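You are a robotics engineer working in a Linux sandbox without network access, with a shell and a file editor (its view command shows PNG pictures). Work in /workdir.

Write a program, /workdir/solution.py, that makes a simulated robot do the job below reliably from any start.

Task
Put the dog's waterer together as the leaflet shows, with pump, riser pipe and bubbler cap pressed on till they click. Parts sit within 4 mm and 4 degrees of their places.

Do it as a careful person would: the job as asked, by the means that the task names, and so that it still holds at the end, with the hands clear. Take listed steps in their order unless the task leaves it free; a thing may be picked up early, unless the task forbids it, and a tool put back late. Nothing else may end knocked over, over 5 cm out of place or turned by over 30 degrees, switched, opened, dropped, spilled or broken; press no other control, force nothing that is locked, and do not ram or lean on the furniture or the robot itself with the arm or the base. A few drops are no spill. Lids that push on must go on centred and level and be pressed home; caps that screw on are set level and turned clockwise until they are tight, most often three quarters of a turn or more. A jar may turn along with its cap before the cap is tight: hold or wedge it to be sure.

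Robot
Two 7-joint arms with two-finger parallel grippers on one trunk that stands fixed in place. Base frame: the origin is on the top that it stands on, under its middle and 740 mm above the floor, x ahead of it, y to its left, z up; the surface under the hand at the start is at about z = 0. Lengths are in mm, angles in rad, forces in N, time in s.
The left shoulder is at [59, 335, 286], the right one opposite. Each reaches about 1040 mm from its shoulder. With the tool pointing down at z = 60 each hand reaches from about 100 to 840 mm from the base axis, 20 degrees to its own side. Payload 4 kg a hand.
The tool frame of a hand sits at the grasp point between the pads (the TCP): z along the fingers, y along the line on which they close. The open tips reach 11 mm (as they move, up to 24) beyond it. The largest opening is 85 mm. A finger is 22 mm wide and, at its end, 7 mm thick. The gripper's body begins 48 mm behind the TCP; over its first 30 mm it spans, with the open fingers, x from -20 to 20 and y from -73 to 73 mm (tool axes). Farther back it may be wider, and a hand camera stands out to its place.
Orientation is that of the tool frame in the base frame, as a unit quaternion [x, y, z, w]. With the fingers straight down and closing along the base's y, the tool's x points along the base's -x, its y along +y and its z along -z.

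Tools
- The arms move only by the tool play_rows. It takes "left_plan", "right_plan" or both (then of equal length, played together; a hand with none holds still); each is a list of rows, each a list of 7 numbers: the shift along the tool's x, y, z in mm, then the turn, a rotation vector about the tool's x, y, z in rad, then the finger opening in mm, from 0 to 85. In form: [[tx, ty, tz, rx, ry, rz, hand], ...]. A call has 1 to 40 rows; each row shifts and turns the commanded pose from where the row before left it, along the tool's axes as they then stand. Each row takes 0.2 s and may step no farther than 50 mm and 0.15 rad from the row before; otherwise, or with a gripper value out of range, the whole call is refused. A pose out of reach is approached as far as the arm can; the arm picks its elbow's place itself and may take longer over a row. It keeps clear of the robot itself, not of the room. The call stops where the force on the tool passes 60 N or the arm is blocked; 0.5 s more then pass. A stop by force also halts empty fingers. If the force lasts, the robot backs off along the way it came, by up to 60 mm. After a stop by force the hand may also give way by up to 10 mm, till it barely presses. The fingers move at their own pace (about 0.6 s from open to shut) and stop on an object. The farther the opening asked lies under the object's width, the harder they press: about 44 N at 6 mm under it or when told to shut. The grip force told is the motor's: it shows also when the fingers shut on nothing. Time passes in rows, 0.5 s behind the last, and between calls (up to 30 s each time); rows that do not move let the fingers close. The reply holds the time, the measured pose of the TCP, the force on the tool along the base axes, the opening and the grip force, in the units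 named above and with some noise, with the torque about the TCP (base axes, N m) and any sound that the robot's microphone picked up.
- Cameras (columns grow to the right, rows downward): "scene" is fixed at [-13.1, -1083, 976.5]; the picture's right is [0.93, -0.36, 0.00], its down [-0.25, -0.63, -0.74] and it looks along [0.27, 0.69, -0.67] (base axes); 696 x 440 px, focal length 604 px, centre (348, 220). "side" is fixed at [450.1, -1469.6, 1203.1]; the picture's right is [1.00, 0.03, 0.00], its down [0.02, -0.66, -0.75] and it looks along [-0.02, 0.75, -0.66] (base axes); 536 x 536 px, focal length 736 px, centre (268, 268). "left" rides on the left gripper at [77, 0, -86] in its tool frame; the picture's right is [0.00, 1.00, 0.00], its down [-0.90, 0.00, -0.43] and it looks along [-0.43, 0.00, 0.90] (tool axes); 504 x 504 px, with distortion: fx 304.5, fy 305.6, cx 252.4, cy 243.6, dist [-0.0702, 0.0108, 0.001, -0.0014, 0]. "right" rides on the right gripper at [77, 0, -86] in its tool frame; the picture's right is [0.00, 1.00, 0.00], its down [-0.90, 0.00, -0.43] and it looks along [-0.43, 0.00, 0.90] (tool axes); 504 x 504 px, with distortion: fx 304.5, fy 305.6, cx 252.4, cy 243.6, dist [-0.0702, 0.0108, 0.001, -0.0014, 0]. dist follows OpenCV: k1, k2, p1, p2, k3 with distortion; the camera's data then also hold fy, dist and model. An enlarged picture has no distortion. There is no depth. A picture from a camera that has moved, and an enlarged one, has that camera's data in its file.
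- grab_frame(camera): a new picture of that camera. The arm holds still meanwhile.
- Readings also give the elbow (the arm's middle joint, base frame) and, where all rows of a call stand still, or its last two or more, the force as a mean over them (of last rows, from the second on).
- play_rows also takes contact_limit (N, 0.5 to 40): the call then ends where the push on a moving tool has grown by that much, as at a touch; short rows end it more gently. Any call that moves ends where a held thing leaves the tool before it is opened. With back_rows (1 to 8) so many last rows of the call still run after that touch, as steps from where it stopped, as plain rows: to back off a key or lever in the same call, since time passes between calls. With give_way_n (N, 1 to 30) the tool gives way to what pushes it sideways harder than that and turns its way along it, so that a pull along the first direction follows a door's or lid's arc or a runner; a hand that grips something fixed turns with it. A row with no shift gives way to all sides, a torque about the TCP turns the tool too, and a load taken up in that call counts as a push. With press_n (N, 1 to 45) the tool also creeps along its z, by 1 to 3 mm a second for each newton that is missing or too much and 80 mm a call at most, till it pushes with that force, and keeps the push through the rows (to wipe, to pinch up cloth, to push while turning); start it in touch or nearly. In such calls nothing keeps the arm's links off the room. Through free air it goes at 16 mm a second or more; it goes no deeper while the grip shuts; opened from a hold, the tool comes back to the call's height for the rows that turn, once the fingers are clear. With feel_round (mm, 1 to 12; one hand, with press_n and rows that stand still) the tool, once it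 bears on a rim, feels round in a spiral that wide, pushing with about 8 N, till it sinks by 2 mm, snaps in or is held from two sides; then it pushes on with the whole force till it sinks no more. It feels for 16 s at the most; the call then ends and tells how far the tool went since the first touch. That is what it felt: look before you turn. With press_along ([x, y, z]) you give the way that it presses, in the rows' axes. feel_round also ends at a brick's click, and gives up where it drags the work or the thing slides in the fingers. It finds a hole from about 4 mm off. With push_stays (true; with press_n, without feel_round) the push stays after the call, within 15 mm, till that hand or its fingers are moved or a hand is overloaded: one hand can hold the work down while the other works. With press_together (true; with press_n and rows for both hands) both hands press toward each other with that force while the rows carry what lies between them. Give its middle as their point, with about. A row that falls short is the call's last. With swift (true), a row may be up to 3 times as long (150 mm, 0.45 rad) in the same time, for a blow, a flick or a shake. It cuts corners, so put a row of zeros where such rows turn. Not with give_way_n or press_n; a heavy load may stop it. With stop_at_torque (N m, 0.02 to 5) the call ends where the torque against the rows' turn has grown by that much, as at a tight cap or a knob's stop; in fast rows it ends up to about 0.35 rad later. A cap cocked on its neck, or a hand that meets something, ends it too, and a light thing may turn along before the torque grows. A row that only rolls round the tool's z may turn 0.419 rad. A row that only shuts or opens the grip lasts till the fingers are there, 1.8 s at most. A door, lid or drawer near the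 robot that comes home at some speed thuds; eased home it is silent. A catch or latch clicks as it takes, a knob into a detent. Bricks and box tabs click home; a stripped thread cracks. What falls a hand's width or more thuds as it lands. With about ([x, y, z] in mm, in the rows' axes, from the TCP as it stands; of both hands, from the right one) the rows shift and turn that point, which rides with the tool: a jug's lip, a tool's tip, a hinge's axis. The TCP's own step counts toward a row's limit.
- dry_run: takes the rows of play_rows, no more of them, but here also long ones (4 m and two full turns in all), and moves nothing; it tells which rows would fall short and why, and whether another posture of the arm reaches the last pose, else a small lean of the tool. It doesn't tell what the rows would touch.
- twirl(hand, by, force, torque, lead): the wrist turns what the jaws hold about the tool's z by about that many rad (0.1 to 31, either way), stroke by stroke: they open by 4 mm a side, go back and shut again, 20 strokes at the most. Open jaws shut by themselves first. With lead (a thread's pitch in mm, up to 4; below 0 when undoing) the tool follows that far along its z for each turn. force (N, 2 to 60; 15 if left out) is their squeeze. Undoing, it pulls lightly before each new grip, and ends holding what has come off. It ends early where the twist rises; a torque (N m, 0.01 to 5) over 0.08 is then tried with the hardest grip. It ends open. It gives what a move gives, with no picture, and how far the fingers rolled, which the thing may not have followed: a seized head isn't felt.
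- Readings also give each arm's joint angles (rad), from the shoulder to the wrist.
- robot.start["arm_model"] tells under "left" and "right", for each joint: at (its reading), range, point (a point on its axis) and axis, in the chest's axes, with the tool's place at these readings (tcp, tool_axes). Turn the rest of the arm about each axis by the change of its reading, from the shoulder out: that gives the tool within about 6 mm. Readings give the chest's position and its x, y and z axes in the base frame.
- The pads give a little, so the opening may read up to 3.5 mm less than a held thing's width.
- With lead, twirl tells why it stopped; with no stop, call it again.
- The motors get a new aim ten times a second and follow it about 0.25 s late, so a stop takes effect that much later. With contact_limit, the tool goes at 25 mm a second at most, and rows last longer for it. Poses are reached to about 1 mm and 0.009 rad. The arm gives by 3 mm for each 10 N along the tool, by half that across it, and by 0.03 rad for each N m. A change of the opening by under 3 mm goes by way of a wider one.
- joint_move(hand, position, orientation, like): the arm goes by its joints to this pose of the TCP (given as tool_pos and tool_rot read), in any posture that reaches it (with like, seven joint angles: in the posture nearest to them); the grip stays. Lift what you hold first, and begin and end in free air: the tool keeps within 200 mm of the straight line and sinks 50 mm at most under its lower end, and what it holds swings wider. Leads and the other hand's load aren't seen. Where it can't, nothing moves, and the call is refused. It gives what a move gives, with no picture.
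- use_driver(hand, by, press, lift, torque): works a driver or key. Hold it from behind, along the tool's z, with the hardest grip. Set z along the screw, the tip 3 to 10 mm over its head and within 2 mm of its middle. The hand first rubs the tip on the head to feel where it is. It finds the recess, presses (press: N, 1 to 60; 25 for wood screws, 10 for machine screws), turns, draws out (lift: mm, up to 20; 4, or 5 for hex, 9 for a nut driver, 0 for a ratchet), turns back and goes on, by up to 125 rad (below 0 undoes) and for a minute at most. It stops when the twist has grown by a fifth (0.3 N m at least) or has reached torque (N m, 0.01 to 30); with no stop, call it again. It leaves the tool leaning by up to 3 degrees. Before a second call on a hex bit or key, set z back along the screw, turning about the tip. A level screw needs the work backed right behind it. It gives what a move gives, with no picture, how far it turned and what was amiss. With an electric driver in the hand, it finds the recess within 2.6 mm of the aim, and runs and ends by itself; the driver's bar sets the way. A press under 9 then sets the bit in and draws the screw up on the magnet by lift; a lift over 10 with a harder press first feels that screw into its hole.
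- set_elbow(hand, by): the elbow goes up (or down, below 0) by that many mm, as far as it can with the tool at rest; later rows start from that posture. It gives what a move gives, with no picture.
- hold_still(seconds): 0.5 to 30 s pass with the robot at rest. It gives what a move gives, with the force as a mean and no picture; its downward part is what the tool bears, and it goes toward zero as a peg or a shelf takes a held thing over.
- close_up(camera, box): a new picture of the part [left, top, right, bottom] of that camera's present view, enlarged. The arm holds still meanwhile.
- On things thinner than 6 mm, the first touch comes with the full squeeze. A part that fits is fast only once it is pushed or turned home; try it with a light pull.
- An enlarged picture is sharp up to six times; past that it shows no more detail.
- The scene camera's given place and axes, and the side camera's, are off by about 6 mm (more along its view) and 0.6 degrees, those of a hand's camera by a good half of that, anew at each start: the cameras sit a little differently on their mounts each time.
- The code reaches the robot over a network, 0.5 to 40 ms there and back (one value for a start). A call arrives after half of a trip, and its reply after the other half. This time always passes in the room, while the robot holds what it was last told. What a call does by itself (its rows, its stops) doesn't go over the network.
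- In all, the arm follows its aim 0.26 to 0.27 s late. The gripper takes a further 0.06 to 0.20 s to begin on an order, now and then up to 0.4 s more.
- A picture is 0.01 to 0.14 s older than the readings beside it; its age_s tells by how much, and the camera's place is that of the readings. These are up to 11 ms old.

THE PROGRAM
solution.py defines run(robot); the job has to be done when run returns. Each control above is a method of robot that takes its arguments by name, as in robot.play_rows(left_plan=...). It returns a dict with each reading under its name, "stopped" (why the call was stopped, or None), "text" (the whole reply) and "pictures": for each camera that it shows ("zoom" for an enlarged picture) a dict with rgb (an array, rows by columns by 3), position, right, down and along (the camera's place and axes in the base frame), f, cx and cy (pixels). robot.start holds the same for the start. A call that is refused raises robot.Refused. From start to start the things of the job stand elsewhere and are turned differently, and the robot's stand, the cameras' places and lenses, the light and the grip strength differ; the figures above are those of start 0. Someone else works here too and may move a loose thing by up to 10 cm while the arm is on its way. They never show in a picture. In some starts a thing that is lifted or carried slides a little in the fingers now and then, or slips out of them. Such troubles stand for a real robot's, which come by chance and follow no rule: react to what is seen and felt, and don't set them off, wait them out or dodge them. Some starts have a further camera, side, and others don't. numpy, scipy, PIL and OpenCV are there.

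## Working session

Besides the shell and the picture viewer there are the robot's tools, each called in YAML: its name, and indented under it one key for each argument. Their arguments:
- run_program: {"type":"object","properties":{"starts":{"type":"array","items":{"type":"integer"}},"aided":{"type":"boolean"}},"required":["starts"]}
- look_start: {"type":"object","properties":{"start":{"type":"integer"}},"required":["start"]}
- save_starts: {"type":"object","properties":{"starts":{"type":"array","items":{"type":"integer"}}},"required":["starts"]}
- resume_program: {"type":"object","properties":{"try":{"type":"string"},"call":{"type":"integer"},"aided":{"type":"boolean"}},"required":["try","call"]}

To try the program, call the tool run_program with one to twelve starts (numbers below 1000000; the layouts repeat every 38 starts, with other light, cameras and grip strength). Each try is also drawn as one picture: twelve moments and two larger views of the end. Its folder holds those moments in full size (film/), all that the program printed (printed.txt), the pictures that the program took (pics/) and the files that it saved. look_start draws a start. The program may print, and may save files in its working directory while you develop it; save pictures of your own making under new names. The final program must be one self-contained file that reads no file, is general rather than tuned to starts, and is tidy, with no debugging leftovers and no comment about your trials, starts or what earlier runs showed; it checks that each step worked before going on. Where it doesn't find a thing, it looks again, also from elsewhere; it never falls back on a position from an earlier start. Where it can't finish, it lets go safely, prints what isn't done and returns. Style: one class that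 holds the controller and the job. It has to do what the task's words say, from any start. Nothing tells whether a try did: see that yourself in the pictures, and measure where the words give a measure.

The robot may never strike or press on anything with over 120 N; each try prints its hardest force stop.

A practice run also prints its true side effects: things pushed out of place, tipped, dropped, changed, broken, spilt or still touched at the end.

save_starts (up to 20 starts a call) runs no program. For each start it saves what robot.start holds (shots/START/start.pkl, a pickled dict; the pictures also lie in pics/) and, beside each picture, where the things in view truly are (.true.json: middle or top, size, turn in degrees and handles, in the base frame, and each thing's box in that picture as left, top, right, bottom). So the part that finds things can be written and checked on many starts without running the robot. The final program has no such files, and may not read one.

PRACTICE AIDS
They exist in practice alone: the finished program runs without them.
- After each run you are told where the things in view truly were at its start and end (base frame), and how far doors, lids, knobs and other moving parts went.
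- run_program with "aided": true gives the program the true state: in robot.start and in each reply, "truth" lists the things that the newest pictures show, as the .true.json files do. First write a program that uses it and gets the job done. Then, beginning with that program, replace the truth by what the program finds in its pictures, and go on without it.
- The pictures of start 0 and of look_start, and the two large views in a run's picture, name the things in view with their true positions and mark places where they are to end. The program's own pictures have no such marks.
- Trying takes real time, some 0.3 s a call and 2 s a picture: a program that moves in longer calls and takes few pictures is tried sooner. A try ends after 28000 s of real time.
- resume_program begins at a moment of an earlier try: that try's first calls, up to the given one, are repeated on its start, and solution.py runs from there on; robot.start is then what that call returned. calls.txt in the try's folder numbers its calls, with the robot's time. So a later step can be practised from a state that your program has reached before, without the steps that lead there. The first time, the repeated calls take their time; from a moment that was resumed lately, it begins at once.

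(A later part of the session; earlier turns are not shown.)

```bash
cd /workdir && cat src/00_head.py src/45_fallen.py
```

```text
"""Puts the dog's waterer together: pump, foam ring, riser pipe, tray, filter, dish, bubbler cap.

Every part is a body of revolution. Parts are found by colour in the hand cameras' pictures and
measured by fitting their outlines to enlarged pictures. Lengths are in mm, angles in rad.
"""
import functools
import heapq
import itertools

import cv2
import numpy as np
from numpy.lib.stride_tricks import sliding_window_view
from scipy.optimize import least_squares
from scipy.spatial.transform import Rotation

UP = np.array([0.0, 0.0, 1.0])
SIDE = {"left": 1.0, "right": -1.0}
OTHER = {"left": "right", "right": "left"}
ORDER = ("pump", "ring", "pipe", "tray", "filter", "dish", "cap")

# profile: half section as (radius, height); rims: circles and walls: cylinders that show as edges;
# bands: where it can be gripped, as width and height of the fingertips (None: end to end), the best first;
# entry, seat: height of its foot where it meets its mate and where it rests; clicks: whether it snaps on.
PARTS = {
    "basin": dict(
        profile=[(0, 0), (95.5, 0), (95.5, 78), (94, 80), (90.3, 80), (88, 58), (79.6, 58), (79.6, 53), (88, 53),
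                 (88, 7.8), (29, 7.8), (29, 13), (23, 13), (21.7, 11), (21.7, 7.8), (0, 7.8)],
        rims=[(93.9, 80), (90.3, 80), (28.95, 13), (23.05, 13)], walls=[], colour="filled", seat=0.0),
    "pump": dict(
        profile=[(0, 0), (21, 0), (21, 27), (19, 30), (4.8, 30), (4.8, 40), (3.7, 42), (0, 42)],
        rims=[(20.95, 27), (19, 30), (4.8, 40), (3.7, 42), (20.8, 0.2)], walls=[(21, 2, 26), (4.8, 31, 39)],
        colour="dark", bands=[(42, 12), (9.6, 32), (42, None)], entry=13.0, seat=7.8, mate="basin", clicks=True),
    "ring": dict(
        profile=[(23.25, 0), (29, 0), (29, 24), (21.7, 24), (21.7, 2.2)],
        rims=[(28.95, 24), (21.7, 24), (28.9, 0), (23.25, 0), (21.7, 2.2)], walls=[(29, 1, 23)],
        colour="yellow", bands=[(58, 6)], entry=50.0, seat=13.0, mate="pump", clicks=False),
    "pipe": dict(
        profile=[(4.6, 0), (12, 0), (12, 13), (7, 13), (7, 73.5), (5.8, 76), (4.6, 76)],
        rims=[(11.9, 0), (4.8, 0), (12, 13), (4.6, 76), (6.1, 76)], walls=[(12, 1, 12), (7, 15, 73)],
        colour="pale", bands=[(14, 42), (14, 54), (14, 15), (76, None)],
        entry=50.0, seat=38.2, mate="pump", clicks=True),
    "tray": dict(
        profile=[(8.7, 0), (87, 0), (87, 10), (84.5, 10), (84.5, 3), (14, 3), (14, 17.5), (12.5, 20), (8.7, 20)],
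        rims=[(87.2, 10), (84.4, 10), (8.7, 20), (12.5, 20), (8.7, 3), (14, 3)], walls=[],
        colour="pale", bands=[(28, 5.5)], entry=114.2, seat=58.3, mate="pipe", clicks=False),
    "filter": dict(
        profile=[(14.7, 0), (78, 0), (78, 8), (20, 8), (20, 18), (14.7, 18)],
        rims=[(78, 8.3), (74, 8.5), (20, 18), (14.7, 18)], walls=[],
        colour="carbon", bands=[(40, 9.5)], entry=80.0, seat=60.9, mate="tray", clicks=False),
    "dish": dict(
        profile=[(8.7, 0), (96, 0), (96, 12), (94, 12), (93, 4), (16, 6), (16, 24), (8.7, 24)],
        rims=[(96, 12.4), (94, 12), (16, 24), (8.7, 24)], walls=[],
        colour="grey", bands=[(32, 9)], entry=114.2, seat=74.1, mate="pipe", clicks=False),
    "cap": dict(
        profile=[(0, 12), (7.2, 12), (7.2, 0), (14, 0), (14, 13), (23, 13), (23, 20.5), (4, 25.8), (0, 25.8)],
        rims=[(23, 20.5), (23, 13.4), (4, 25.8), (14, 0), (7.2, 0)], walls=[(14, 1, 12), (23, 14, 20)],
        colour="green", bands=[(46, 6)], entry=114.2, seat=102.2, mate="pipe", clicks=True),
}
for _part in PARTS.values():
    _part["radius"], _part["height"] = np.max(_part["profile"], axis=0)
DISCS = ("tray", "filter", "dish")

LEAFLET = (420.0, 193.0, 265.0)     # width, depth and height of the leaning sheet
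WRIST = 309.5                       # from the grasp point back to the wrist's centre
UPPER_ARM, FOREARM = 421.0, 314.5   # lengths of the arm's long links
ELBOW = 65.0                        # radius of the elbow
HEADINGS = np.radians(np.arange(0, 360, 10))
PARKS = {"left": np.array([330.0, 300.0, 300.0]), "right": np.array([350.0, -400.0, 290.0])}
LOOKOUTS = [("left", 370, 225, -90), ("right", 370, -220, -90), ("right", 380, -340, 90), ("right", 340, -500, 90),
            ("left", 400, 320, -90), ("right", 270, -560, 0), ("left", 350, 150, 90), ("right", 330, -130, 10),
            ("right", 420, -400, -140), ("left", 380, 310, 20)]     # hand, x, y and the camera's heading in degrees
CELL, MAP_CORNER, MAP_SIZE = 2.0, np.array([-240.0, -1000.0]), (920, 630)   # maps of the table
FOUND, FAINT = 0.62, 0.45           # share of an outline that has to lie on edges: in plain view, and in poor view


class Assembler:
    """Controller for both arms, and the job."""

    def __init__(self, robot):
        self.robot = robot
        self.state = robot.start
        self.arms = {hand: self.read_arm(hand) for hand in SIDE}
        self.opening = {hand: 85.0 for hand in SIDE}
        self.mount = {hand: np.zeros(6) for hand in SIDE}
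        self.offset = {hand: np.zeros(3) for hand in SIDE}
        self.lens = {hand: self.view_of(robot.start["pictures"][hand], hand) for hand in SIDE}
        self.place = {}
        self.leaflet = None
        self.walls = np.array([640.0, 430.0])
        self.done = []
        self.held = None
        self.sounds = []
        self.sections = {}

    # ------------------------------------------------------------------ finding a part that lies anyhow

    def others(self, name):
        return [(other, pose) for other, pose in self.place.items() if other != name]

    def hull(self, name, pose):
        """The outermost points of a part."""
        angles = np.linspace(0, 2 * np.pi, 36 if PARTS[name]["radius"] > 50 else 16, endpoint=False)
        corners = cv2.convexHull(np.array(PARTS[name]["profile"], np.float32))[:, 0]
        points = np.concatenate([self.circle(radius, height, angles) for radius, height in corners])
        return pose[0] + points @ self.frame_of(pose[1]).T

    def support_gap(self, name, pose):
        """How far a part in this pose would be from touching anything; below zero, how far it would be sunk."""
        hull = self.hull(name, pose)
        gaps = [hull[:, 2]]
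        for other, other_pose in self.others(name):
            gaps += [self.gaps_to(other, other_pose, hull), self.gaps_to(name, pose, self.hull(other, other_pose))]
        return np.concatenate(gaps).min()

    def likely_poses(self, name, maps, middle):
        """Tries a part's outline in all directions round a point; gives scores and poses."""
        part, reach = PARTS[name], 22
        step = CELL * max(0.8, np.hypot(part["radius"], part["height"] / 2) / 45)
        patches = []
        for sheet in maps:
            drop = sheet["eye"][2] - middle[2]
            zoom = CELL * drop / sheet["eye"][2] / step
            centre = 100 + zoom * (sheet["centre"] - self.project(sheet, middle))
            warp = np.c_[zoom * np.eye(2), centre - zoom * sheet["centre"]]
            rgb = cv2.warpAffine(sheet["rgb"], warp, (200, 200))
            patch = dict(sheet, rgb=rgb, focal=zoom * sheet["focal"], centre=centre)
            colour = cv2.warpAffine((sheet[part["colour"]] * sheet["seen"]).astype(np.float32), warp, (200, 200))
            layers = self.edge_layers(patch, 1.0) * cv2.dilate(colour, np.ones((5, 5)))
            layers = np.pad(layers, [(0, 0), (reach, reach), (reach, reach)])
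            windows = sliding_window_view(layers, (2 * reach + 1, 2 * reach + 1), axis=(1, 2))
            patches.append((patch, windows, (middle - sheet["eye"])[:2] / drop / step))
        ups = np.linspace(1, 0.3 if name in DISCS else -1.0, 300)
        results = []
        for up, angle in zip(ups, 2.39996 * np.arange(len(ups))):
            axis = self.circle(np.sqrt(1 - up * up), up, [angle])[0]
            pose, planes = (middle - axis * part["height"] / 2, axis), []
            for patch, windows, slant in patches:
                points, normals = self.outline(name, pose, patch, stride=3)
                columns, rows = np.round(self.project(patch, points)).astype(int).T
                planes.append((windows[self.layer_of(normals), rows, columns].sum(axis=0) / (len(points) + 5), slant))
            best = (-1.0, None)
            for rise in np.arange(max(-1 - self.hull(name, pose)[:, 2].min(), -30), 30, 1.5 * step):
                total = sum(cv2.warpAffine(plane, np.c_[np.eye(2), -rise * slant], plane.shape)
                            for plane, slant in planes)
                _, score, _, (column, row) = cv2.minMaxLoc(total)
                if score > best[0]:
                    best = score, (pose[0] + [step * (column - reach), step * (row - reach), rise], axis)
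            if best[1]:
                results.append(best)
        return results

    def identify(self, name, views, guesses):
        """Fits the upright one and the best of some guessed poses to enlarged pictures; gives a share and a pose."""
        def doubt(pose):
            gap = self.support_gap(name, pose)
            return 0.02 * np.clip(gap - 3, 0, 8) + 0.05 * max(-gap - 3, 0)

        poses = []
        for _, pose in sorted(guesses, key=lambda guess: doubt(guess[1]) / 2 - guess[0]):
            if not any(pose[1] @ other[1] > 0.92 and
                       np.linalg.norm(self.middle(name, pose) - self.middle(name, other)) < 15 for other in poses):
                poses.append(pose)
        results = [(0.0, None)]
        for pose in poses[:1] + [pose for _, pose in guesses if pose[1][2] == 1] + poses[1:12]:
            for shift, turn in ((5, 0.2), (3, 0.1), (1.5, 0.04)):
                gap = self.support_gap(name, pose)
                if 3 < gap < 15:
                    pose = pose[0] - gap * UP, pose[1]
                pose, share = self.fit(name, views, pose, (shift, shift, shift, turn, turn, 0), self.frame_of(pose[1]),
                                       self.middle(name, pose), self.others(name))
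                if not 0.33 < share < 0.75:
                    break
            results.append((share - doubt(pose), pose))
            if results[-1][0] > 0.8:
                break
        return max(results, key=lambda result: result[0])

    def fit_seated(self, name, views, point):
        """Fits a part as sitting on its seat, close to a point; gives the best share and its pose."""
        seat, best = np.r_[point[:2], PARTS[name]["seat"]], (-1.0, None)
        for shift in (np.zeros(3), *self.circle(1.4, 0, HEADINGS[::6])):
            pose, share = self.fit(name, views, (seat + shift, UP), (0.3, 0.3, 0.5, 0.005, 0.005, 0),
                                   among=self.assembly())
            best = max(best, (share, pose), key=lambda result: result[0])
            if share > 0.7:
                break
        return best

    def best_pose(self, name, maps, views, spot):
        """How a part lies near a spot, be it anyhow, flat on the table or on its seat; gives a share and a pose."""
        share, pose = self.identify(name, views, self.likely_poses(name, maps, spot))
        results = [(share, pose)]
        if pose and pose[1][2] > 0.99 and self.hull(name, pose)[:, 2].min() < 4:
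            pose, share = self.fit(name, views, (pose[0] * [1, 1, 0], UP), (4, 4, 0, 0, 0, 0), among=self.others(name))
            results.append((1.2 * share, pose))
        if np.hypot(*(spot - self.mate_point(name))[:2]) < 45:
            results.append(self.fit_seated(name, views, self.mate_point(name)))
        return max(results, key=lambda result: result[0])

    def overlook(self, point, distance, roll=None):
        """Brings a hand to where its camera looks down on a point, with room to either side; gives hand and pose."""
        attitudes = [(100 * abs(lean), self.attitude(heading, lean))
                     for heading in HEADINGS for lean in np.radians(np.arange(-30, 31, 10))]
        choice = self.choose_pose(self.hands_for(point), attitudes, lambda axes: point - axes @ [30, 0, distance],
                                  self.hand_balls(85.0), [], roll, leeway=70.0)
        if choice is None:
            return None
        self.park(OTHER[choice[1]])
        self.swing(*choice[1:4])
        return choice[1:4]

    def inspect(self, name, spot, roll):
        """Looks at a spot from two sides; if the part is there, notes how it lies and gives True."""
        vantage = self.overlook(np.r_[spot[:2], max(15, spot[2] - 15)], 165, roll)
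        if vantage is None:
            return False
        hand, position, axes = vantage
        maps, views = [], []
        for aside in (70, -70):
            self.go(hand, position + aside * axes[:, 1], axes)
            maps.append(self.without_leaflet(self.colour_map(self.look(hand))))
            views.append(self.look(hand, spot, 65 + 0.6 * PARTS[name]["radius"]))
        share, pose = self.best_pose(name, maps, views, spot)
        if share >= 0.55:
            self.place[name] = pose
        return share >= 0.55

    def hiding_places(self, name, view):
        """Spots where a lost part may lie, each with a penalty: patches of its colour, and things to land on."""
        sheet, basin = self.without_leaflet(self.colour_map(view)), self.place["basin"][0]
        high = 90 if name in DISCS else min(105, PARTS[name]["seat"] + PARTS[name]["height"] / 2)
        around = [np.zeros(3)] if name in DISCS else [np.zeros(3), *self.circle(55, 0, HEADINGS[::6])]
        spots = [(110, basin + high * UP)]
        for other, pose in self.others(name):
            if {PARTS[name]["colour"], PARTS[other]["colour"]} in ({"pale"}, {"pale", "grey"}, {"dark", "carbon"}):
                sheet["seen"] = sheet["seen"] & ~self.silhouette(sheet["eye"], other, pose)
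            if other in (*DISCS, "basin"):
                spots += [(150, pose[0] + 25 * UP + shift) for shift in around]
        spots += [(0, spot) for spot in self.spots_of(sheet, name, 25)]
        return spots + [(0, spot) for spot in self.spots_of(sheet, name, high) if np.hypot(*(spot - basin)[:2]) < 130]

    def recover(self, name):
        """Finds a part that has fallen or has been moved."""
        last, spots, tried = self.middle(name, self.place.pop(name)) * [1, 1, 0], [], []
        lookouts = sorted(LOOKOUTS, key=lambda lookout: np.hypot(*(last[:2] - lookout[1:3])))

        def rating(penalty, spot):
            return penalty + np.hypot(*(spot - last)[:2]) + 250 * sum(np.linalg.norm(spot - old) < 30 for old in tried)

        for turn, lookout in enumerate([None, *lookouts]):
            try:
                vantage = None if lookout else self.overlook(last, 290)
                view = self.look(vantage[0]) if vantage else self.look_out(lookout or lookouts[0])
                spots += self.hiding_places(name, view)
                for _ in range(3):
                    penalty, spot = min(spots, key=lambda item: rating(*item))
                    if rating(penalty, spot) > 280 + 60 * turn:
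                        break
                    tried.append(spot)
                    if self.inspect(name, spot, (None, 0.0)[turn % 2]):
                        return
            except RuntimeError as trouble:
                print(f"Looking for the {name}: {trouble}.")
        raise RuntimeError(f"cannot find the {name}")
```

```bash
cd /workdir && cat src/50_handle.py
```

```text
    # ------------------------------------------------------------------ handling

    @staticmethod
    def middle(name, pose):
        return pose[0] + pose[1] * PARTS[name]["height"] / 2

    def assembly(self):
        return [(name, self.place[name]) for name in ("basin", *self.done)]

    def held_pose(self):
        """Foot and axis of the held part in the base frame."""
        position, axes = self.pose(self.held["hand"])
        return position + axes @ self.held["pose"][0], axes @ self.held["pose"][1]

    def note_held(self, pose):
        """Keeps the held part's foot and axis in the tool frame."""
        position, axes = self.pose(self.held["hand"])
        self.held["pose"] = (pose[0] - position) @ axes, pose[1] @ axes

    def holds(self):
        return bool(self.held) and abs(self.state[self.held["hand"] + "_opening"] - self.held["width"]) < 4.5

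    def check_grip(self):
        if not self.holds():
            raise RuntimeError("it is not between the fingers")

    def measure(self, name, hand, spread):
        """Measures a part near its noted place from where the hand is, unless it is hidden; gives its middle."""
        (foot, axis), among = self.place[name], self.others(name)
        view = self.look(hand, self.middle(name, (foot, axis)), 38 + spread)
        if len(self.outline(name, (foot, axis), view, among)[0]) < 45:
            return self.middle(name, (foot, axis))
        guesses = [(foot, axis)]
        if name == "ring":      # its two ends differ only by a chamfer
            guesses.append((foot + PARTS[name]["height"] * axis, -axis))
        pose, share = max((self.fit(name, [view], guess, (spread, spread, 0, 0, 0, 0), among=among)
                           for guess in guesses), key=lambda result: result[1])
        if share < (FOUND if axis[2] > 0.999 and name not in DISCS else FAINT):
            raise RuntimeError("it is not where it was seen")
        self.place[name] = pose
        return self.middle(name, pose)

    def measure_held(self, needed=FOUND):
        """Measures how the part lies in the fingers; gives the whole picture taken for it, or None."""
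        name, hand = self.held["name"], self.held["hand"]
        self.check_grip()
        whole, close = self.look(hand), self.look(hand, self.middle(name, self.held_pose()), 45)
        views = [close, dict(whole, eye=close["eye"], axes=close["axes"], tool=close["tool"])]
        position, axes = self.pose(hand)
        pads = position + 12 * axes[:, 2]
        best, fine = (needed, None), (2, 1, 3, 0.02, 0.08, 0)
        for spreads in ([fine], [(5, 1, 8, 0.015, 0.2, 0), fine], [(8, 1.5, 14, 0.03, 0.45, 0), fine]):
            pose = self.held_pose()
            for spread in spreads:
                pose, share = self.fit(name, views, pose, spread, axes, pads, among=self.assembly())
            best = max(best, (share, pose), key=lambda result: result[0])
            if share > 0.7:
                break
        if best[1] is None:
            return None
        self.note_held(best[1])
        return whole

    def grip_point(self, name, band, axes):
        """Where the tool has to be for its pads to close on a band of a part; None if the ground is in the way."""
        (foot, axis), (width, height), out = self.place[name], band, self.way_out(axes)
        slant = self.lean_of(axes, axis)
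        height = width / 2 if height is None else height + max(8, 8 * np.cos(slant) + 11 * np.sin(slant))
        tips = foot + axis * height + 8 * axes[:, 2]
        ground = max(self.hull(name, self.place[name])[:, 2].min(), 0)
        rise = max(ground + 2 - tips[2] + np.abs(axes[2, :2]) @ [11, width / 2 + 16], 0) / out[2]
        if rise > 9 or rise * -out @ axes[:, 2] > 6:
            return None
        return tips + rise * out - self.tip_reach(width) * axes[:, 2]

    def grips(self, name, band):
        """Attitudes at which the fingers close on a band of a part, with their costs."""
        axis = self.place[name][1]
        if band[1] is None:
            return [(60 * abs(lean), self.attitude(np.arctan2(axis[1], axis[0]) + side * np.pi / 2, lean))
                    for side in (-1, 1) for lean in np.radians(np.arange(-48, 49, 4)) if abs(axis[2]) < 0.2]
        level = np.cross(UP, axis) if abs(axis[2]) < 0.9999 else np.array([1.0, 0.0, 0.0])
        limit = 0.63 if name in DISCS else max(0.63, np.arccos(axis[2]) + 0.3)
        options = []
        for heading in HEADINGS:
            closing = self.turn(axis * heading) @ level / np.linalg.norm(level)
            if abs(closing[2]) < 0.55:
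                down = (closing[2] * closing - UP) / np.sqrt(1 - closing[2] ** 2)
                for lean in np.radians(np.arange(-64, 65, 4)):
                    axes = np.c_[np.cross(closing, down), closing, down] @ self.turn([0, lean, 0])
                    angles = np.array([self.lean_of(axes), self.lean_of(axes, axis)])
                    if angles[1] < limit:
                        options.append((angles @ [40, 60] + 30 * angles @ angles + 60 * abs(closing[2]), axes))
        return options

    def reach_for(self, name, band, opening, choice):
        """Brings the open fingers round a part, measuring it on the way."""
        _, hand, position, axes, way = choice
        over = self.hull(name, self.place[name])[:, 2].max() - position[2] + self.tip_reach(band[0])
        clear = (self.carry_height() + 15 - position[2]) * (np.hypot(*(position - self.place["basin"][0])[:2]) < 160)
        from_middle = position - self.middle(name, self.place[name])
        self.park(OTHER[hand])
        self.swing(hand, position + way / way[2] * max(over + 50, 95, clear + 10), axes)
        self.set_fingers(hand, opening)
        position = self.measure(name, hand, 10) + from_middle
        self.go(hand, position + way / way[2] * max(over + 25, clear), axes, step=20)
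        stopped = self.glide(hand, position, axes, step=5, contact_limit=5)
        if stopped and 3 < np.linalg.norm(self.pose(hand)[0] - position) < 12:
            stopped = self.glide(hand, position, axes, step=2, contact_limit=8)
        try:
            if np.linalg.norm(self.pose(hand)[0] - position) > (4 if stopped else 7):
                raise RuntimeError("the fingers did not get all the way to it")
            position = self.measure(name, hand, 3) + from_middle
        except RuntimeError:
            self.glide(hand, self.pose(hand)[0] + 70 * way, step=12)
            raise
        if not stopped:
            self.settle(hand, position, axes)

    def choose_grip(self, name, camera_inward, tight):
        """The best band of a part that a hand has room for, with an opening and a pose to approach it; or None.

        If tight, the hand may come closer to its surroundings than it usually does.
        """
        hands = self.hands_for(self.place[name][0])
        roll = -1.6 * SIDE[hands[0]] if camera_inward else None
        for slack, band, margin in itertools.product((0, 4, 8) if tight else (0,), PARTS[name]["bands"], (18, 9)):
            opening = min(band[0] + margin, 85)
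            balls = self.hand_balls(opening)
            balls[balls[:, 3] > 6, 3] -= slack
            choice = self.choose_pose(hands, self.grips(name, band), functools.partial(self.grip_point, name, band),
                                      balls, [name], roll, slanted=True)
            if choice:
                return band, opening, choice
        return None

    def pick(self, name, band, opening, choice):
        """Grips a part; tells whether that grip will do to put it in."""
        hand, width = choice[1], band[0]
        self.reach_for(name, band, opening, choice)
        self.held = dict(name=name, hand=hand, width=width)
        self.note_held(self.place[name])
        self.held["pose"][0][1] -= self.middle(name, self.held["pose"])[1]    # closing draws it to the middle
        self.set_fingers(hand, max(width - 10, 0))
        self.check_grip()
        return band == PARTS[name]["bands"][0] and self.lean_of(self.pose(hand)[1], self.place[name][1]) < 0.3

    def drag_clear(self, name, veer):
        """Rests the shut fingers on a part that no grip can get at, and draws it at an angle veer to the most room."""
        middle = self.middle(name, self.place[name])
        shift = max(self.circle(28, 0, HEADINGS),
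                    key=lambda shift: self.clearance(np.array([middle + shift + 55 * UP]), np.zeros(1), [name]))
        attitudes = [(60 * abs(lean), self.attitude(heading, lean))
                     for heading in HEADINGS for lean in np.radians(np.arange(-30, 31, 5))]
        choice = self.choose_pose(self.hands_for(middle), attitudes,
                                  lambda axes: middle + 3 * UP - self.tip_reach(0) * axes[:, 2],
                                  self.hand_balls(0.0), [name], slanted=True)
        if choice is None:
            raise RuntimeError("no hand has room to get at it")
        _, hand, position, axes, way = choice
        self.park(OTHER[hand])
        self.swing(hand, position + 125 * way, axes)
        self.set_fingers(hand, 0.0)
        if self.glide(hand, position, axes, step=4, contact_limit=2):
            self.glide(hand, self.pose(hand)[0] + self.turn(UP * veer) @ shift - UP, step=3, contact_limit=12)
        self.go(hand, self.pose(hand)[0] + 125 * way, step=15)
        self.set_fingers(hand, 85.0)

    def aim_held(self, foot):
        """The tool pose that stands the held part upright on a point in the basin."""
        name, hand = self.held["name"], self.held["hand"]
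        upright = self.levelled()
        choice = self.choose_pose([hand], [(0, self.turn(UP * heading) @ upright) for heading in HEADINGS],
                                  lambda axes: foot - axes @ self.held["pose"][0],
                                  self.hand_balls(min(85.0, self.held["width"] + 18)), [name, "basin", *self.done],
                                  self.roll_of(hand, *self.pose(hand)))
        if choice is None:
            raise RuntimeError("this hand cannot bring it into the basin")
        return choice[2:4]

    def levelled(self):
        """The nearest tool attitude at which the held part is upright."""
        axis = self.held_pose()[1]
        tilt = np.cross(axis, UP)
        tilt *= np.arctan2(np.linalg.norm(tilt), axis[2]) / (np.linalg.norm(tilt) + 1e-12)
        return self.turn(tilt) @ self.pose(self.held["hand"])[1]

    def lift(self, height):
        """Takes the held part up, edging out from under whatever is in its way."""
        name, hand = self.held["name"], self.held["hand"]
        (position, axes), balls = self.pose(hand), self.load_balls()

        def merit(aside):
            way = [(position + aside * min(rise / 20, 1) + rise * UP, axes) for rise in (*range(8, 60, 4), 70, 85, 100)]
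            return min(self.pose_clearance(way, balls, [name]), 3) - 0.1 * np.linalg.norm(aside)

        aside = max((shift for size in (0, 7, 14, 24) for shift in self.circle(size, 0, HEADINGS[::3])), key=merit)
        if aside.any() and not self.threaded(name):
            self.go(hand, position + aside + 20 * UP, step=5, contact_limit=8)
        self.rise(hand, height)
        self.check_grip()

    def carry(self, position, axes):
        """Lifts the held part and takes it to a tool pose, on an arc round the shoulder."""
        name, hand = self.held["name"], self.held["hand"]
        self.lift(position[2])
        begin, begin_axes = self.pose(hand)
        pivot = self.shoulder(hand) * [1, 1, 0]
        polar = np.array([(self.bearing(hand, end), np.hypot(*(end - pivot)[:2]), end[2]) for end in (begin, position)])
        sweep = polar[1, 0] - polar[0, 0]
        spin = sweep + self.roll_of(hand, position, axes) - self.roll_of(hand, begin, begin_axes)
        rest = self.turn_of((self.turn(UP * spin) @ begin_axes).T @ axes)
        balls = self.load_balls()
        ways = []
        for lift, bulge in itertools.product((0, 40, 90), (0, -60, 60, -130)):
            length = np.hypot(sweep * polar[:, 1].max(), np.ptp(polar[:, 1]) + 2 * abs(bulge)) + 2 * lift
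            count = int(max(length / 24, (abs(spin) + np.linalg.norm(rest)) / 0.085)) + 3
            poses = []
            for share in np.arange(1, count + 1) / count:
                share -= 0.06 * np.sin(2 * np.pi * share)
                detour = np.sin(np.pi * share) * np.r_[0, bulge, lift]
                angle, radius, height = polar[0] + share * (polar[1] - polar[0]) + detour
                poses.append((pivot + [radius * np.cos(angle), radius * np.sin(angle), height],
                              self.turn(UP * spin * share) @ begin_axes @ self.turn(rest * share)))
            if all(self.within_reach(hand, *pose) for pose in poses):
                ways.append((min(self.pose_clearance(poses, balls, [name]), 12) - 0.01 * (lift + abs(bulge)), poses))
        gap, poses = max(ways, key=lambda way: way[0], default=(-1, None))
        if gap < 0:
            raise RuntimeError("there is no free way to carry it")
        stopped = self.play(hand, self.rows_through(hand, poses))
        self.check_grip()
        if stopped:
            raise RuntimeError(f"the {hand} hand was stopped: {stopped}")

    def carry_height(self):
        """The height of a carried part's foot: clear of the basin and of what stands in it."""
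        return 16 + max(pose[0][2] + PARTS[other]["height"] for other, pose in self.assembly())

    @staticmethod
    def depth_of(balls, axes):
        """How far below the grasp point a held part or a fingertip reaches at an attitude."""
        return float((1.35 * balls[:, 3] - balls[:, :3] @ axes[2])[balls[:, 3] <= 6].max())

    def release(self):
        """Opens the fingers and draws the hand up."""
        name, hand = self.held["name"], self.held["hand"]
        self.place[name] = self.held_pose()
        self.set_fingers(hand, min(85.0, self.held["width"] + 18))
        self.held = None
        self.rise(hand, max(self.pose(hand)[0][2] + 90, 185))
        self.set_fingers(hand, 85.0)

    def choose_spot(self):
        """A tool pose that sets the held part on a free spot of the table, as upright as the grip allows."""
        name, hand = self.held["name"], self.held["hand"]
        here, axis = self.held_pose()[0], self.held["pose"][1]
        spots = []
        for x, y in itertools.product(range(170, 590, 40), range(-520, 380, 40)):
            if 330 < np.hypot(*([x, y] - self.shoulder(hand)[:2])) < 600 and y * SIDE[hand] > -200:
                room = self.clearance(np.array([[x, y, 2.0]]), np.zeros(1), [name]) - PARTS[name]["radius"]
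                if room > 15:
                    spots.append((0.1 * np.hypot(*([x, y] - here[:2])) - min(room, 90), x, y))
        upright = np.arctan2(-axis[0], -axis[2]) * (abs(axis[1]) < 0.3)
        leans = upright - np.sign(upright) * np.arange(0, abs(upright) + 0.01, 0.08)
        attitudes = [(300 * abs(lean - upright), self.attitude(heading, lean))
                     for heading in HEADINGS for lean in leans if abs(lean) < 1.2]
        middle, balls, choices = self.middle(name, self.held["pose"]), self.load_balls(), []
        while spots:
            penalty, x, y = min(spots)
            spots = [spot for spot in spots if np.hypot(spot[1] - x, spot[2] - y) > 50]
            choice = self.choose_pose([hand], attitudes,
                                      lambda axes: np.r_[[x, y] - axes[:2] @ middle, self.depth_of(balls, axes)],
                                      balls, [name], self.roll_of(hand, *self.pose(hand)))
            if choice and self.route(hand, choice[2] + 100 * UP, choice[3])[0] >= 0:
                choices.append((choice[0] + 0.5 * penalty, *choice[2:4]))
                if choice[0] < 25 + attitudes[0][0] or len(choices) == 15:
                    break
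        if not choices:
            raise RuntimeError("there is no free spot to put it down")
        return min(choices, key=lambda choice: choice[0])[1:]

    def set_down(self):
        """Puts the held part on the table; tells whether it was upright when let go."""
        name, hand = self.held["name"], self.held["hand"]
        position, axes = self.pose(hand)
        self.lift(max(position[2] + 30, self.carry_height() + self.depth_of(self.load_balls(), axes)))
        self.measure_held(0.5)
        position, axes = self.choose_spot()
        self.swing(hand, position + 100 * UP, axes)
        self.check_grip()
        self.go(hand, position + 25 * UP, axes, step=18)
        self.glide(hand, position - 5 * UP, axes, step=2.5, contact_limit=3)
        self.check_grip()
        self.release()
        foot, axis = self.place[name]
        if axis[2] > 0.99:
            self.place[name] = (foot * [1, 1, 0], UP)
        return axis[2] > 0.99

    # ------------------------------------------------------------------ joining

    def mate_point(self, name):
        """Where the axis of a part's mate is at the height of its mouth."""
        foot, axis = self.place[PARTS[name]["mate"]]
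        return (foot + axis * (PARTS[name]["entry"] - foot[2])) * [1, 1, 0]

    def follow_basin(self, view, spread):
        """Measures the basin while a part is held, and follows it if it has crept; tells whether it was there."""
        name = "dish" if "dish" in self.done else "basin"
        among = self.assembly() + [(self.held["name"], self.held_pose())]
        pose, share = self.fit(name, [view], self.place[name], (spread, spread, 0, 0, 0, 0), among=among)
        if share >= FAINT and np.linalg.norm(pose[0] - self.place[name][0]) > 2:
            self.shift_assembly(pose[0] - self.place[name][0])
        return share >= FAINT

    def find_basin(self, hand):
        """Looks with the free hand's camera for where the basin has gone."""
        self.park(OTHER[hand])
        last = self.place["basin"][0]
        for ahead in (0, -70, 60):
            self.swing(hand, last + [ahead, 0, 290], self.attitude(self.bearing(hand, last) + 1.6 * SIDE[hand]))
            sheet = self.without_leaflet(self.colour_map(self.look(hand)))
            foot = self.match(sheet, "basin", (last, UP), 140)[2][0]
            self.shift_assembly(foot - self.place["basin"][0])
            if self.follow_basin(self.look(hand, foot + 60 * UP, 115), 9):
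                self.park(hand)
                return
        self.shift_assembly(last - self.place["basin"][0])
        raise RuntimeError("the basin cannot be found")

    def shift_assembly(self, shift):
        for name, (foot, axis) in self.assembly():
            self.place[name] = (foot + shift, axis)

    def ease(self, hand, rest, limit, until):
        """Pushes down in small steps, giving way sideways, until until() holds or the push reaches limit."""
        force = self.nudge(hand, np.zeros(3)) - rest
        for _ in range(22):
            if until() or force[2] > limit:
                break
            aside = np.clip(0.3 * force[:2], -1.2, 1.2) * (np.hypot(*force[:2]) > 0.7)
            force = self.nudge(hand, np.r_[aside, -1.3 * (np.hypot(*force[:2]) < 3)]) - rest
            self.check_grip()
        done = until()
        if force[2] > 8:
            self.nudge(hand, np.r_[0.2 * force[:2], (force[2] - 5) / 3])
        return done

    def snapped(self, name):
        """Whether as many clicks have been heard as it takes to hold the parts up to this one."""
        return self.sounds.count("snap") - self.sounds.count("pop") >= sum(
            PARTS[other]["clicks"] for other in ORDER[:ORDER.index(name) + 1])

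    def threaded(self, name):
        """Whether a loose part already sits on its mate, if not yet on its seat."""
        foot, axis = self.place[name]
        return (np.hypot(*(foot - self.mate_point(name))[:2]) < 3.5 and axis[2] > 0.995
                and foot[2] < PARTS[name]["entry"] + 1)

    def seated(self, name):
        """Whether a part stands upright on its seat and, if it should, has clicked."""
        foot, axis = self.place[name]
        return (self.threaded(name) and axis[2] > 0.9985 and abs(foot[2] - PARTS[name]["seat"]) < 2.5
                and (self.snapped(name) or not PARTS[name]["clicks"]))

    def push_home(self, name, hand):
        """Pushes the held part down its mate to its seat; tells whether it got there."""
        part = PARTS[name]

        def above_seat():
            return self.held_pose()[0][2] - part["seat"]

        rest = self.nudge(hand, np.zeros(3))
        goal = 3.5 if part["clicks"] else -4.0
        snaps = self.sounds.count("snap")
        for _ in range(4):
            if above_seat() < goal + 1:
                break
            stopped = self.glide(hand, self.pose(hand)[0] - UP * (above_seat() - goal), step=3, contact_limit=3)
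            self.check_grip()
            stuck = above_seat()
            if not stopped or stuck < max(goal + 1, 1.8):
                break
            if not self.ease(hand, rest, 7, lambda: above_seat() < max(stuck - 2.5, 1.8)):
                return False
        if part["clicks"]:
            return self.ease(hand, rest, 26, lambda: self.snapped(name)) or self.sounds.count("snap") > snaps
        return above_seat() < 2.2

    def insert(self, name, hand):
        """Takes the held part over its mate and down to its seat."""
        part, searched = PARTS[name], False
        for _ in range(4):
            position, axes = self.aim_held(self.mate_point(name) + UP * part["seat"])
            heading = self.heading_of(axes)
            aside = -30 * np.r_[np.cos(heading), np.sin(heading), 0] * (name in DISCS)
            waiting = position + aside + UP * (self.carry_height() - part["seat"])
            self.carry(waiting, axes)
            view = self.measure_held()
            if view is None:
                raise RuntimeError("it cannot be made out between the fingers")
            if not self.follow_basin(view, 5) and not searched:
                self.find_basin(OTHER[hand])
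                searched = True
                continue
            level = self.levelled()
            base = self.mate_point(name) - level @ self.held["pose"][0]
            mouth = base + UP * (part["entry"] + 6)
            self.go(hand, base + UP * max(self.held_pose()[0][2], part["entry"] + 12), level, step=10)
            if not self.glide(hand, mouth, level, step=5, contact_limit=4):
                self.settle(hand, mouth, level)
                if self.push_home(name, hand):
                    return
            self.check_grip()
            self.rise(hand, waiting[2])
        raise RuntimeError("it does not go home")

    def join(self, name):
        """Seats the held part, lets go and checks that it stays."""
        hand, part = self.held["hand"], PARTS[name]
        if not (self.threaded(name) and self.push_home(name, hand)):
            self.insert(name, hand)
        self.release()
        view = self.look(hand, self.middle(name, self.place[name]), max(45, part["radius"] + 10))
        share, pose = self.fit_seated(name, [view], self.place[name][0])
        if share < FAINT:
            raise RuntimeError("it has not stayed on its seat")
        self.place[name] = pose
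```

```bash
cd /workdir && cat src/10_arm.py src/20_move.py
```

```text
    # ------------------------------------------------------------------ arm geometry

    def read_arm(self, hand):
        """The arm's joint axes and tool pose in the base frame."""
        model = self.robot.start["arm_model"][hand]
        chest = np.array(self.robot.start["chest position"])
        axes = np.array(model["axis"])
        return dict(at=np.array(model["at"]), range=np.array(model["range"]),
                    points=np.array(model["point"]) + chest, tcp=np.array(model["tcp"]) + chest,
                    axes=axes / np.linalg.norm(axes, axis=1, keepdims=True),
                    tool=Rotation.from_matrix(np.array(model["tool_axes"]).T).as_matrix())

    @staticmethod
    def turn(vector):
        return cv2.Rodrigues(np.asarray(vector, float))[0]

    @staticmethod
    def turn_of(matrix):
        return Rotation.from_matrix(matrix).as_rotvec()

    @staticmethod
    def wrap(angle):
        return (angle + np.pi) % (2 * np.pi) - np.pi

    def attitude(self, heading, lean=0.0):
        """Tool pointing down, camera towards heading; a positive lean tips the wrist that way too."""
        return self.turn(UP * heading) @ self.turn([0, lean, 0]) @ np.diag([1.0, -1.0, -1.0])

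    @staticmethod
    def heading_of(axes):
        return np.arctan2(axes[0, 1], -axes[1, 1])

    def shoulder(self, hand):
        points = self.arms[hand]["points"]
        return np.array([points[0, 0], points[0, 1], points[1, 2]])

    def bearing(self, hand, point):
        away = point[:2] - self.shoulder(hand)[:2]
        return np.arctan2(away[1], away[0])

    def forward(self, hand, joints):
        """Tool position and axes, and the joints' points and axes."""
        arm = self.arms[hand]
        axes, shift, points, lines = np.eye(3), np.zeros(3), [], []
        for point, axis, angle in zip(arm["points"], arm["axes"], joints - arm["at"]):
            points.append(axes @ point + shift)
            lines.append(axes @ axis)
            step = self.turn(axis * angle)
            shift = shift + axes @ (point - step @ point)
            axes = axes @ step
        return axes @ arm["tcp"] + shift, axes @ arm["tool"], np.array(points), np.array(lines)

    def posture(self, hand, position, axes):
        """Joint angles that reach the pose with the elbow on top, or None."""
        arm = self.arms[hand]
        swing = arm["axes"][0, 2] * self.bearing(hand, position - WRIST * axes[:, 2])
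        joints = np.array([swing, 0.3, 0.0, 1.8, 0.0, 1.0, 0.0])
        _, tool, _, lines = self.forward(hand, joints)
        joints[6] = np.arctan2(np.cross(tool[:, 1], axes[:, 1]) @ lines[6], tool[:, 1] @ axes[:, 1])
        for _ in range(25):
            tcp, tool, points, lines = self.forward(hand, joints)
            error = np.r_[position - tcp, 300 * self.turn_of(axes @ tool.T)]
            if np.linalg.norm(error) < 0.5:
                room = np.minimum(joints - arm["range"][:, 0], arm["range"][:, 1] - joints)
                return joints if (room > [0.1, 0.1, 0.1, 0.015, 0.1, 0.05, 0.3]).all() else None
            jacobian = np.c_[np.cross(lines, tcp - points), 300 * lines].T
            jacobian[:, 2] = 0
            step = jacobian.T @ np.linalg.solve(jacobian @ jacobian.T + 100 * np.eye(6), error)
            joints += np.clip(step, -0.4, 0.4)
        return None

    def elbow_free(self, hand, position, axes):
        """Whether the elbow, which tips backward when the hand is near the shoulder, keeps off the left wall."""
        wrist, shoulder = position - WRIST * axes[:, 2], self.shoulder(hand)
        span = np.linalg.norm(wrist - shoulder)
        spread = np.arccos(min((UPPER_ARM ** 2 + span ** 2 - FOREARM ** 2) / (2 * UPPER_ARM * span), 1))
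        ahead = UPPER_ARM * np.cos(np.arcsin((wrist - shoulder)[2] / span) + spread)
        return shoulder[1] + ahead * np.sin(self.bearing(hand, wrist)) < max(self.walls[1] - ELBOW - 20, wrist[1])

    def within_reach(self, hand, position, axes):
        """Whether a pose suits the arm's length, roll and elbow, and keeps away from where the other arm is parked."""
        wrist = position - WRIST * axes[:, 2]
        other = np.linspace(self.shoulder(OTHER[hand]), PARKS[OTHER[hand]], 6)
        return (250 < np.linalg.norm(wrist - self.shoulder(hand)) < 715
                and abs(self.roll_of(hand, position, axes)) < 2.6 and self.elbow_free(hand, position, axes)
                and np.linalg.norm((other[:, None] - [position, wrist])[..., :2], axis=2).min() > 180)

    @staticmethod
    def tip_reach(opening):
        """How far the fingertips stand out beyond the grasp point."""
        return float(np.interp(opening, [0, 14, 28, 42, 58, 72, 85], [24.2, 24.2, 23.7, 22.3, 19.2, 15.4, 11]))

    def hand_balls(self, opening):
        """The hand as balls (x, y, z, radius) in the tool frame."""
        tip, half = self.tip_reach(opening), opening / 2
        balls = [(0, 0, -72, 24), (0, 0, -105, 40), (0, 0, -150, 42), (0, 0, -200, 40), (0, 0, -255, 48),
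                 (0, 0, -WRIST, 62), (82, 0, -96, 21), (55, 0, -105, 15), (-40, 0, -100, 22)]
        for side in (-1, 1):
            balls += [(x, side * (half + 4), tip - z, 6) for x in (-5.5, 5.5) for z in (6, 18, 30)]
            balls += [(0, side * (half + 13), tip - 50, 18), (0, side * 54, -62, 19), (0, side * 54, -85, 17),
                      (0, side * 26, -66, 21), (57, side * 25, -145, 24)]
        return np.array(balls, float)

    def load_balls(self):
        """The hand and the outermost points of the part that it holds, as balls in the tool frame."""
        hull = self.hull(self.held["name"], self.held["pose"])
        return np.r_[self.hand_balls(self.held["width"]), np.c_[hull, np.zeros(len(hull))]]

    # ------------------------------------------------------------------ room

    def gaps_to(self, name, pose, points):
        """How far points are from the body of a part; below zero inside it."""
        if name not in self.sections:
            section = np.zeros((640, 560), np.uint8)
            profile = np.array([(r or -3, z + 40) for r, z in PARTS[name]["profile"]])
            cv2.fillPoly(section, [np.round((profile * 4 - 0.5) * 16).astype(np.int32)], 1, shift=4)
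            outside, inside = (cv2.distanceTransform(mask, cv2.DIST_L2, 5) for mask in (1 - section, section))
            self.sections[name] = (outside - inside) / 4
        offsets = points - pose[0]
        height = offsets @ pose[1]
        radius = np.sqrt(np.maximum(np.einsum("...i,...i", offsets, offsets) - height ** 2, 0))
        cells = (4 * height + 160).astype(int).clip(0, 639), (4 * radius).astype(int).clip(0, 559)
        return self.sections[name][cells] + np.hypot((radius - 140).clip(0), (np.abs(height - 40) - 80).clip(0))

    def clearance(self, centres, radii, ignore=()):
        """The least gap between some balls and all that stands around. Fingertips may come down to the table."""
        x, y, z = centres.T
        low, high = centres.min(axis=0), centres.max(axis=0)
        far, left = self.walls
        gaps = [np.where(radii > 6, z, np.inf)]
        for name, pose in self.place.items():
            middle = self.middle(name, pose)
            edge = middle + PARTS[name]["radius"] + 10
            far, left = max(far, edge[0]), max(left, edge[1])
            if name not in ignore and ((low < middle + 180) & (high > middle - 180)).all():
                gaps.append(self.gaps_to(name, pose, centres))
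        for px, py, radius, top in [(*self.shoulder(hand)[:2], 50, 345) for hand in SIDE] + [(-10, 0, 85, 110)]:
            gaps.append(np.hypot((np.hypot(x - px, y - py) - radius).clip(0), (z - top).clip(0)))
        if self.leaflet is not None:
            width, depth, height = LEAFLET
            back, across, _ = ((centres - [*self.leaflet[:2], 0]) @ self.turn(UP * self.leaflet[2])).T
            front = (z * depth - back * height) / np.hypot(depth, height)
            gaps.append(np.max([front, -back, np.abs(across) - width / 2, z - height], axis=0) - 9)
            far = max(far, self.leaflet[0] + depth + 25)
        shelf = np.maximum(np.maximum(far - 170 - x, 655 - z), y + 150)
        gaps += [far - x, left - y, shelf]
        return float((np.min(gaps, axis=0) - radii).min())

    def pose_clearance(self, poses, balls, ignore=()):
        """The least gap of balls in the tool frame over several tool poses."""
        centres = np.concatenate([position + balls[:, :3] @ axes.T for position, axes in poses])
        return self.clearance(centres, np.tile(balls[:, 3], len(poses)), ignore)

    def swing_clearance(self, hand, begin, end):
        """The least gap of hand and elbow while the joints go evenly from one posture to another."""
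        steps = [self.forward(hand, begin + share * (end - begin)) for share in np.linspace(0, 1, 25)]
        poses, elbows = [step[:2] for step in steps], np.array([step[2][3] for step in steps])
        if self.held and self.held["hand"] == hand:
            gap = self.pose_clearance(poses, self.load_balls(), [self.held["name"]])
        else:
            gap = self.pose_clearance(poses, self.hand_balls(self.opening[hand]))
        return min(gap, self.clearance(elbows, np.full(len(elbows), ELBOW)))

    def roll_of(self, hand, position, axes):
        """The camera's heading, counted from the arm's own direction."""
        return self.wrap(self.heading_of(axes) - self.bearing(hand, position - WRIST * axes[:, 2]))

    @staticmethod
    def lean_of(axes, axis=UP):
        """The angle between the tool and the way down an axis."""
        return float(np.arccos(np.clip(-axes[:, 2] @ axis, -1, 1)))

    @staticmethod
    def way_out(axes):
        """The most upward direction that keeps a part midway between the fingers."""
        way = UP - axes[2, 1] * axes[:, 1]
        return way / np.linalg.norm(way)

    def best_way(self, position, axes, balls, ignore, slanted):
        """The least gap on the better way up from a pose, and its direction; if slanted, it may follow the tool."""
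        ways = [(0, self.way_out(axes))] + [(3, -axes[:, 2])] * bool(slanted and -0.97 < axes[2, 2] < -0.7)
        gaps = [self.pose_clearance([(position + length * way, axes) for length in (0, 8, 18, 30, 45, 60, 80, 100)],
                                    balls, ignore) for _, way in ways]
        best = int(np.argmax([min(gap, 8) - penalty * (gaps[0] > 0) for gap, (penalty, _) in zip(gaps, ways)]))
        return gaps[best], ways[best][1]

    def choose_pose(self, hands, attitudes, position_for, balls, ignore, roll=None, slanted=False, leeway=0.0):
        """The reachable pose with the most room and the least cost, or None.

        attitudes are pairs of cost and axes, and position_for(axes) gives the grasp point or None.
        With leeway, the hand is to go that far to either side of the pose instead of rising from it.
        The result holds cost, hand, position, axes and the direction in which the pose is free to be left.
        """
        wanted = {hand: 1.6 * SIDE[hand] if roll is None else roll for hand in hands}
        balls = np.concatenate([balls + [0, aside, 0, 0] for aside in {-leeway, 0, leeway}])
        queue = []
        for cost, axes in attitudes:
            position = position_for(axes)
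            for rank, hand in enumerate(hands):
                if position is not None and self.within_reach(hand, position, axes):
                    total = cost + 2 * abs(self.roll_of(hand, position, axes) - wanted[hand]) + 40 * rank
                    heapq.heappush(queue, (total, len(queue), hand, position, axes, None))
        while queue:
            cost, number, hand, position, axes, way = heapq.heappop(queue)
            if way is None:
                gap, way = self.best_way(position, axes, balls, ignore, slanted)
                shifts = [side * leeway * axes[:, 1] for side in (-1, 1)] if leeway else [100 * way]
                if gap > 0 and all(self.elbow_free(hand, position + shift, axes) for shift in shifts):
                    cost += 0.5 * max(0, 25 - gap) + 6 * max(0, 7 - gap)
                    heapq.heappush(queue, (cost, number, hand, position, axes, way))
            elif (low := self.posture(hand, position, axes)) is not None:
                high = self.posture(hand, position + 100 * way, axes)
                if high is not None and np.abs(high - low).max() < 0.9:
                    return cost, hand, position, axes, way
        return None

    @staticmethod
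    def hands_for(point):
        """Both hands, the nearer one first."""
        return ["left", "right"] if point[1] > 0 else ["right", "left"]

    # ------------------------------------------------------------------ motion

    def pose(self, hand):
        return (np.array(self.state[hand + "_tool_pos"]) - self.offset[hand],
                Rotation.from_quat(self.state[hand + "_tool_rot"]).as_matrix())

    def joints(self, hand):
        return np.array(self.state[hand + "_joint angles"], float)

    def command(self, control, **arguments):
        """Calls one of the robot's moving controls; returns why it stopped, or None."""
        try:
            self.state = getattr(self.robot, control)(**arguments)
        except self.robot.Refused as refusal:
            raise RuntimeError(f"{control} was refused: {refusal}") from None
        for line in self.state["text"].splitlines():
            if "leant on" in line:
                print(f"Warning: {line}.")
        self.sounds += [sound.strip() for sound in (self.state.get("heard") or "").split(",") if sound.strip()]
        return self.state["stopped"]

    def play(self, hand, rows, **options):
        """Plays rows of six numbers at the present opening; returns why it stopped, or None."""
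        rows = [[*map(float, row), float(self.opening[hand])] for row in rows]
        for first in range(0, len(rows), 40):
            if self.command("play_rows", **{hand + "_plan": rows[first:first + 40]}, **options):
                return self.state["stopped"]
        return None

    def rows_through(self, hand, poses):
        """The rows that take the tool from where it is through the given poses."""
        rows, (position, axes) = [], self.pose(hand)
        for next_position, next_axes in poses:
            rows.append(np.r_[(next_position - position) @ axes, self.turn_of(axes.T @ next_axes)])
            position, axes = next_position, next_axes
        return rows

    def line(self, begin, end, step):
        """Poses from begin (left out) to end, at most step apart."""
        shift, turn = end[0] - begin[0], self.turn_of(begin[1].T @ end[1])
        count = int(max(np.linalg.norm(shift) / step, np.linalg.norm(turn) / 0.12)) + 1
        return [(begin[0] + share * shift, begin[1] @ self.turn(share * turn))
                for share in np.arange(1, count + 1) / count]

    def glide(self, hand, position, axes=None, step=30.0, rest=0, **options):
        """Moves the tool in a straight line; returns why it stopped, or None."""
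        begin = self.pose(hand)
        poses = self.line(begin, (position, begin[1] if axes is None else axes), step)
        return self.play(hand, self.rows_through(hand, poses) + [np.zeros(6)] * rest, **options)

    def go(self, hand, position, axes=None, step=30.0, **options):
        """A straight move on which nothing should be met."""
        stopped = self.glide(hand, position, axes, step, **options)
        if stopped:
            raise RuntimeError(f"the {hand} hand was stopped: {stopped}")

    def settle(self, hand, position, axes):
        """Corrects what the joints' friction leaves of the way to a pose."""
        for _ in range(4):
            now, now_axes = self.pose(hand)
            error, twist = position - now, self.turn_of(now_axes.T @ axes)
            if np.hypot(*error[:2]) < 0.6 and abs(error[2]) < 1.0 and np.linalg.norm(twist) < 0.01:
                break
            self.go(hand, now + 0.6 * error, now_axes @ self.turn(0.6 * twist))

    def nudge(self, hand, shift):
        """Shifts the commanded pose a little; gives the force on the tool afterwards."""
        self.play(hand, [np.r_[shift @ self.pose(hand)[1], 0, 0, 0]] + [np.zeros(6)] * 4)
        return np.array(self.state.get(hand + "_mean force", self.state[hand + "_wrist_force"]))

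    def set_fingers(self, hand, opening):
        self.opening[hand] = opening
        self.play(hand, [np.zeros(6)] * 2)

    def route(self, hand, position, axes):
        """The least gap on the best way through free air to a pose, and the postures to pass on it."""
        goal = self.posture(hand, position, axes)
        if goal is None:
            raise RuntimeError(f"the {hand} hand cannot reach {np.round(position)}")
        begin, goal = tuple(self.joints(hand)), tuple(goal)

        @functools.cache
        def gap_on(first, second):
            return self.swing_clearance(hand, np.array(first), np.array(second))

        enough = min(20, gap_on(begin, begin) - 3, gap_on(goal, goal) - 3)
        if gap_on(begin, goal) >= enough:
            return max(gap_on(begin, goal), 0), []
        vias = []
        for share, (upper, bend) in itertools.product((0.5, 0.15, 0.85), ((0.05, 1.85), (-0.15, 2.05), (0.3, 1.6))):
            swing, *_, roll = np.array(begin) * (1 - share) + np.array(goal) * share
            vias.append((swing, upper, 0.0, bend, 0.0, np.pi - upper - bend, roll))
        first, last = (self.posture(hand, point + 90 * UP, attitude)
                       for point, attitude in (self.pose(hand), (position, axes)))
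        ways = []
        for stops in itertools.product((None, first), (None, *vias), (None, last)):
            stops = [tuple(stop) for stop in stops if stop is not None]
            ways.append((min(enough, *map(gap_on, [begin, *stops], [*stops, goal])), stops))
        gap, stops = max(ways, key=lambda way: way[0] - len(way[1]))
        return gap - min(enough, 0), [np.array(stop) for stop in stops]

    def swing(self, hand, position, axes):
        """Takes the hand through free air to a pose, with the elbow on top."""
        gap, vias = self.route(hand, position, axes)
        if gap < -6:
            raise RuntimeError(f"the {hand} hand has no free way to {np.round(position)}")
        stops = [(position, axes, self.posture(hand, position, axes))]
        stops += [(*self.forward(hand, via)[:2], via) for via in reversed(vias)]
        refusals = 0
        while stops:
            position, axes, like = stops[-1]
            try:
                stopped = self.command("joint_move", hand=hand, position=(position + self.offset[hand]).tolist(),
                                       orientation=Rotation.from_matrix(axes).as_quat().tolist(), like=like.tolist())
            except RuntimeError:
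                refusals += 1
                if refusals > 3:
                    raise
                halfway = (self.joints(hand) + like) / 2
                stops.append((*self.forward(hand, halfway)[:2], halfway))
                continue
            if stopped:
                raise RuntimeError(f"the {hand} arm was stopped: {stopped}")
            stops.pop()

    def rise(self, hand, height):
        """Takes the hand straight up to a height, slowly at first."""
        begin = position, axes = self.pose(hand)
        if position[2] < height - 2:
            slow = (position + UP * min(14, height - position[2]), axes)
            poses = self.line(begin, slow, 5) + self.line(slow, (np.r_[position[:2], height], axes), 22)
            stopped = self.play(hand, self.rows_through(hand, poses))
            if stopped:
                raise RuntimeError(f"the {hand} hand was stopped: {stopped}")

    def park(self, hand):
        """Takes a hand out of the other one's way."""
        if np.linalg.norm(self.pose(hand)[0] - PARKS[hand]) > 30:
            self.rise(hand, 160)
            self.swing(hand, PARKS[hand], self.attitude(SIDE[hand] * np.pi / 2))
```

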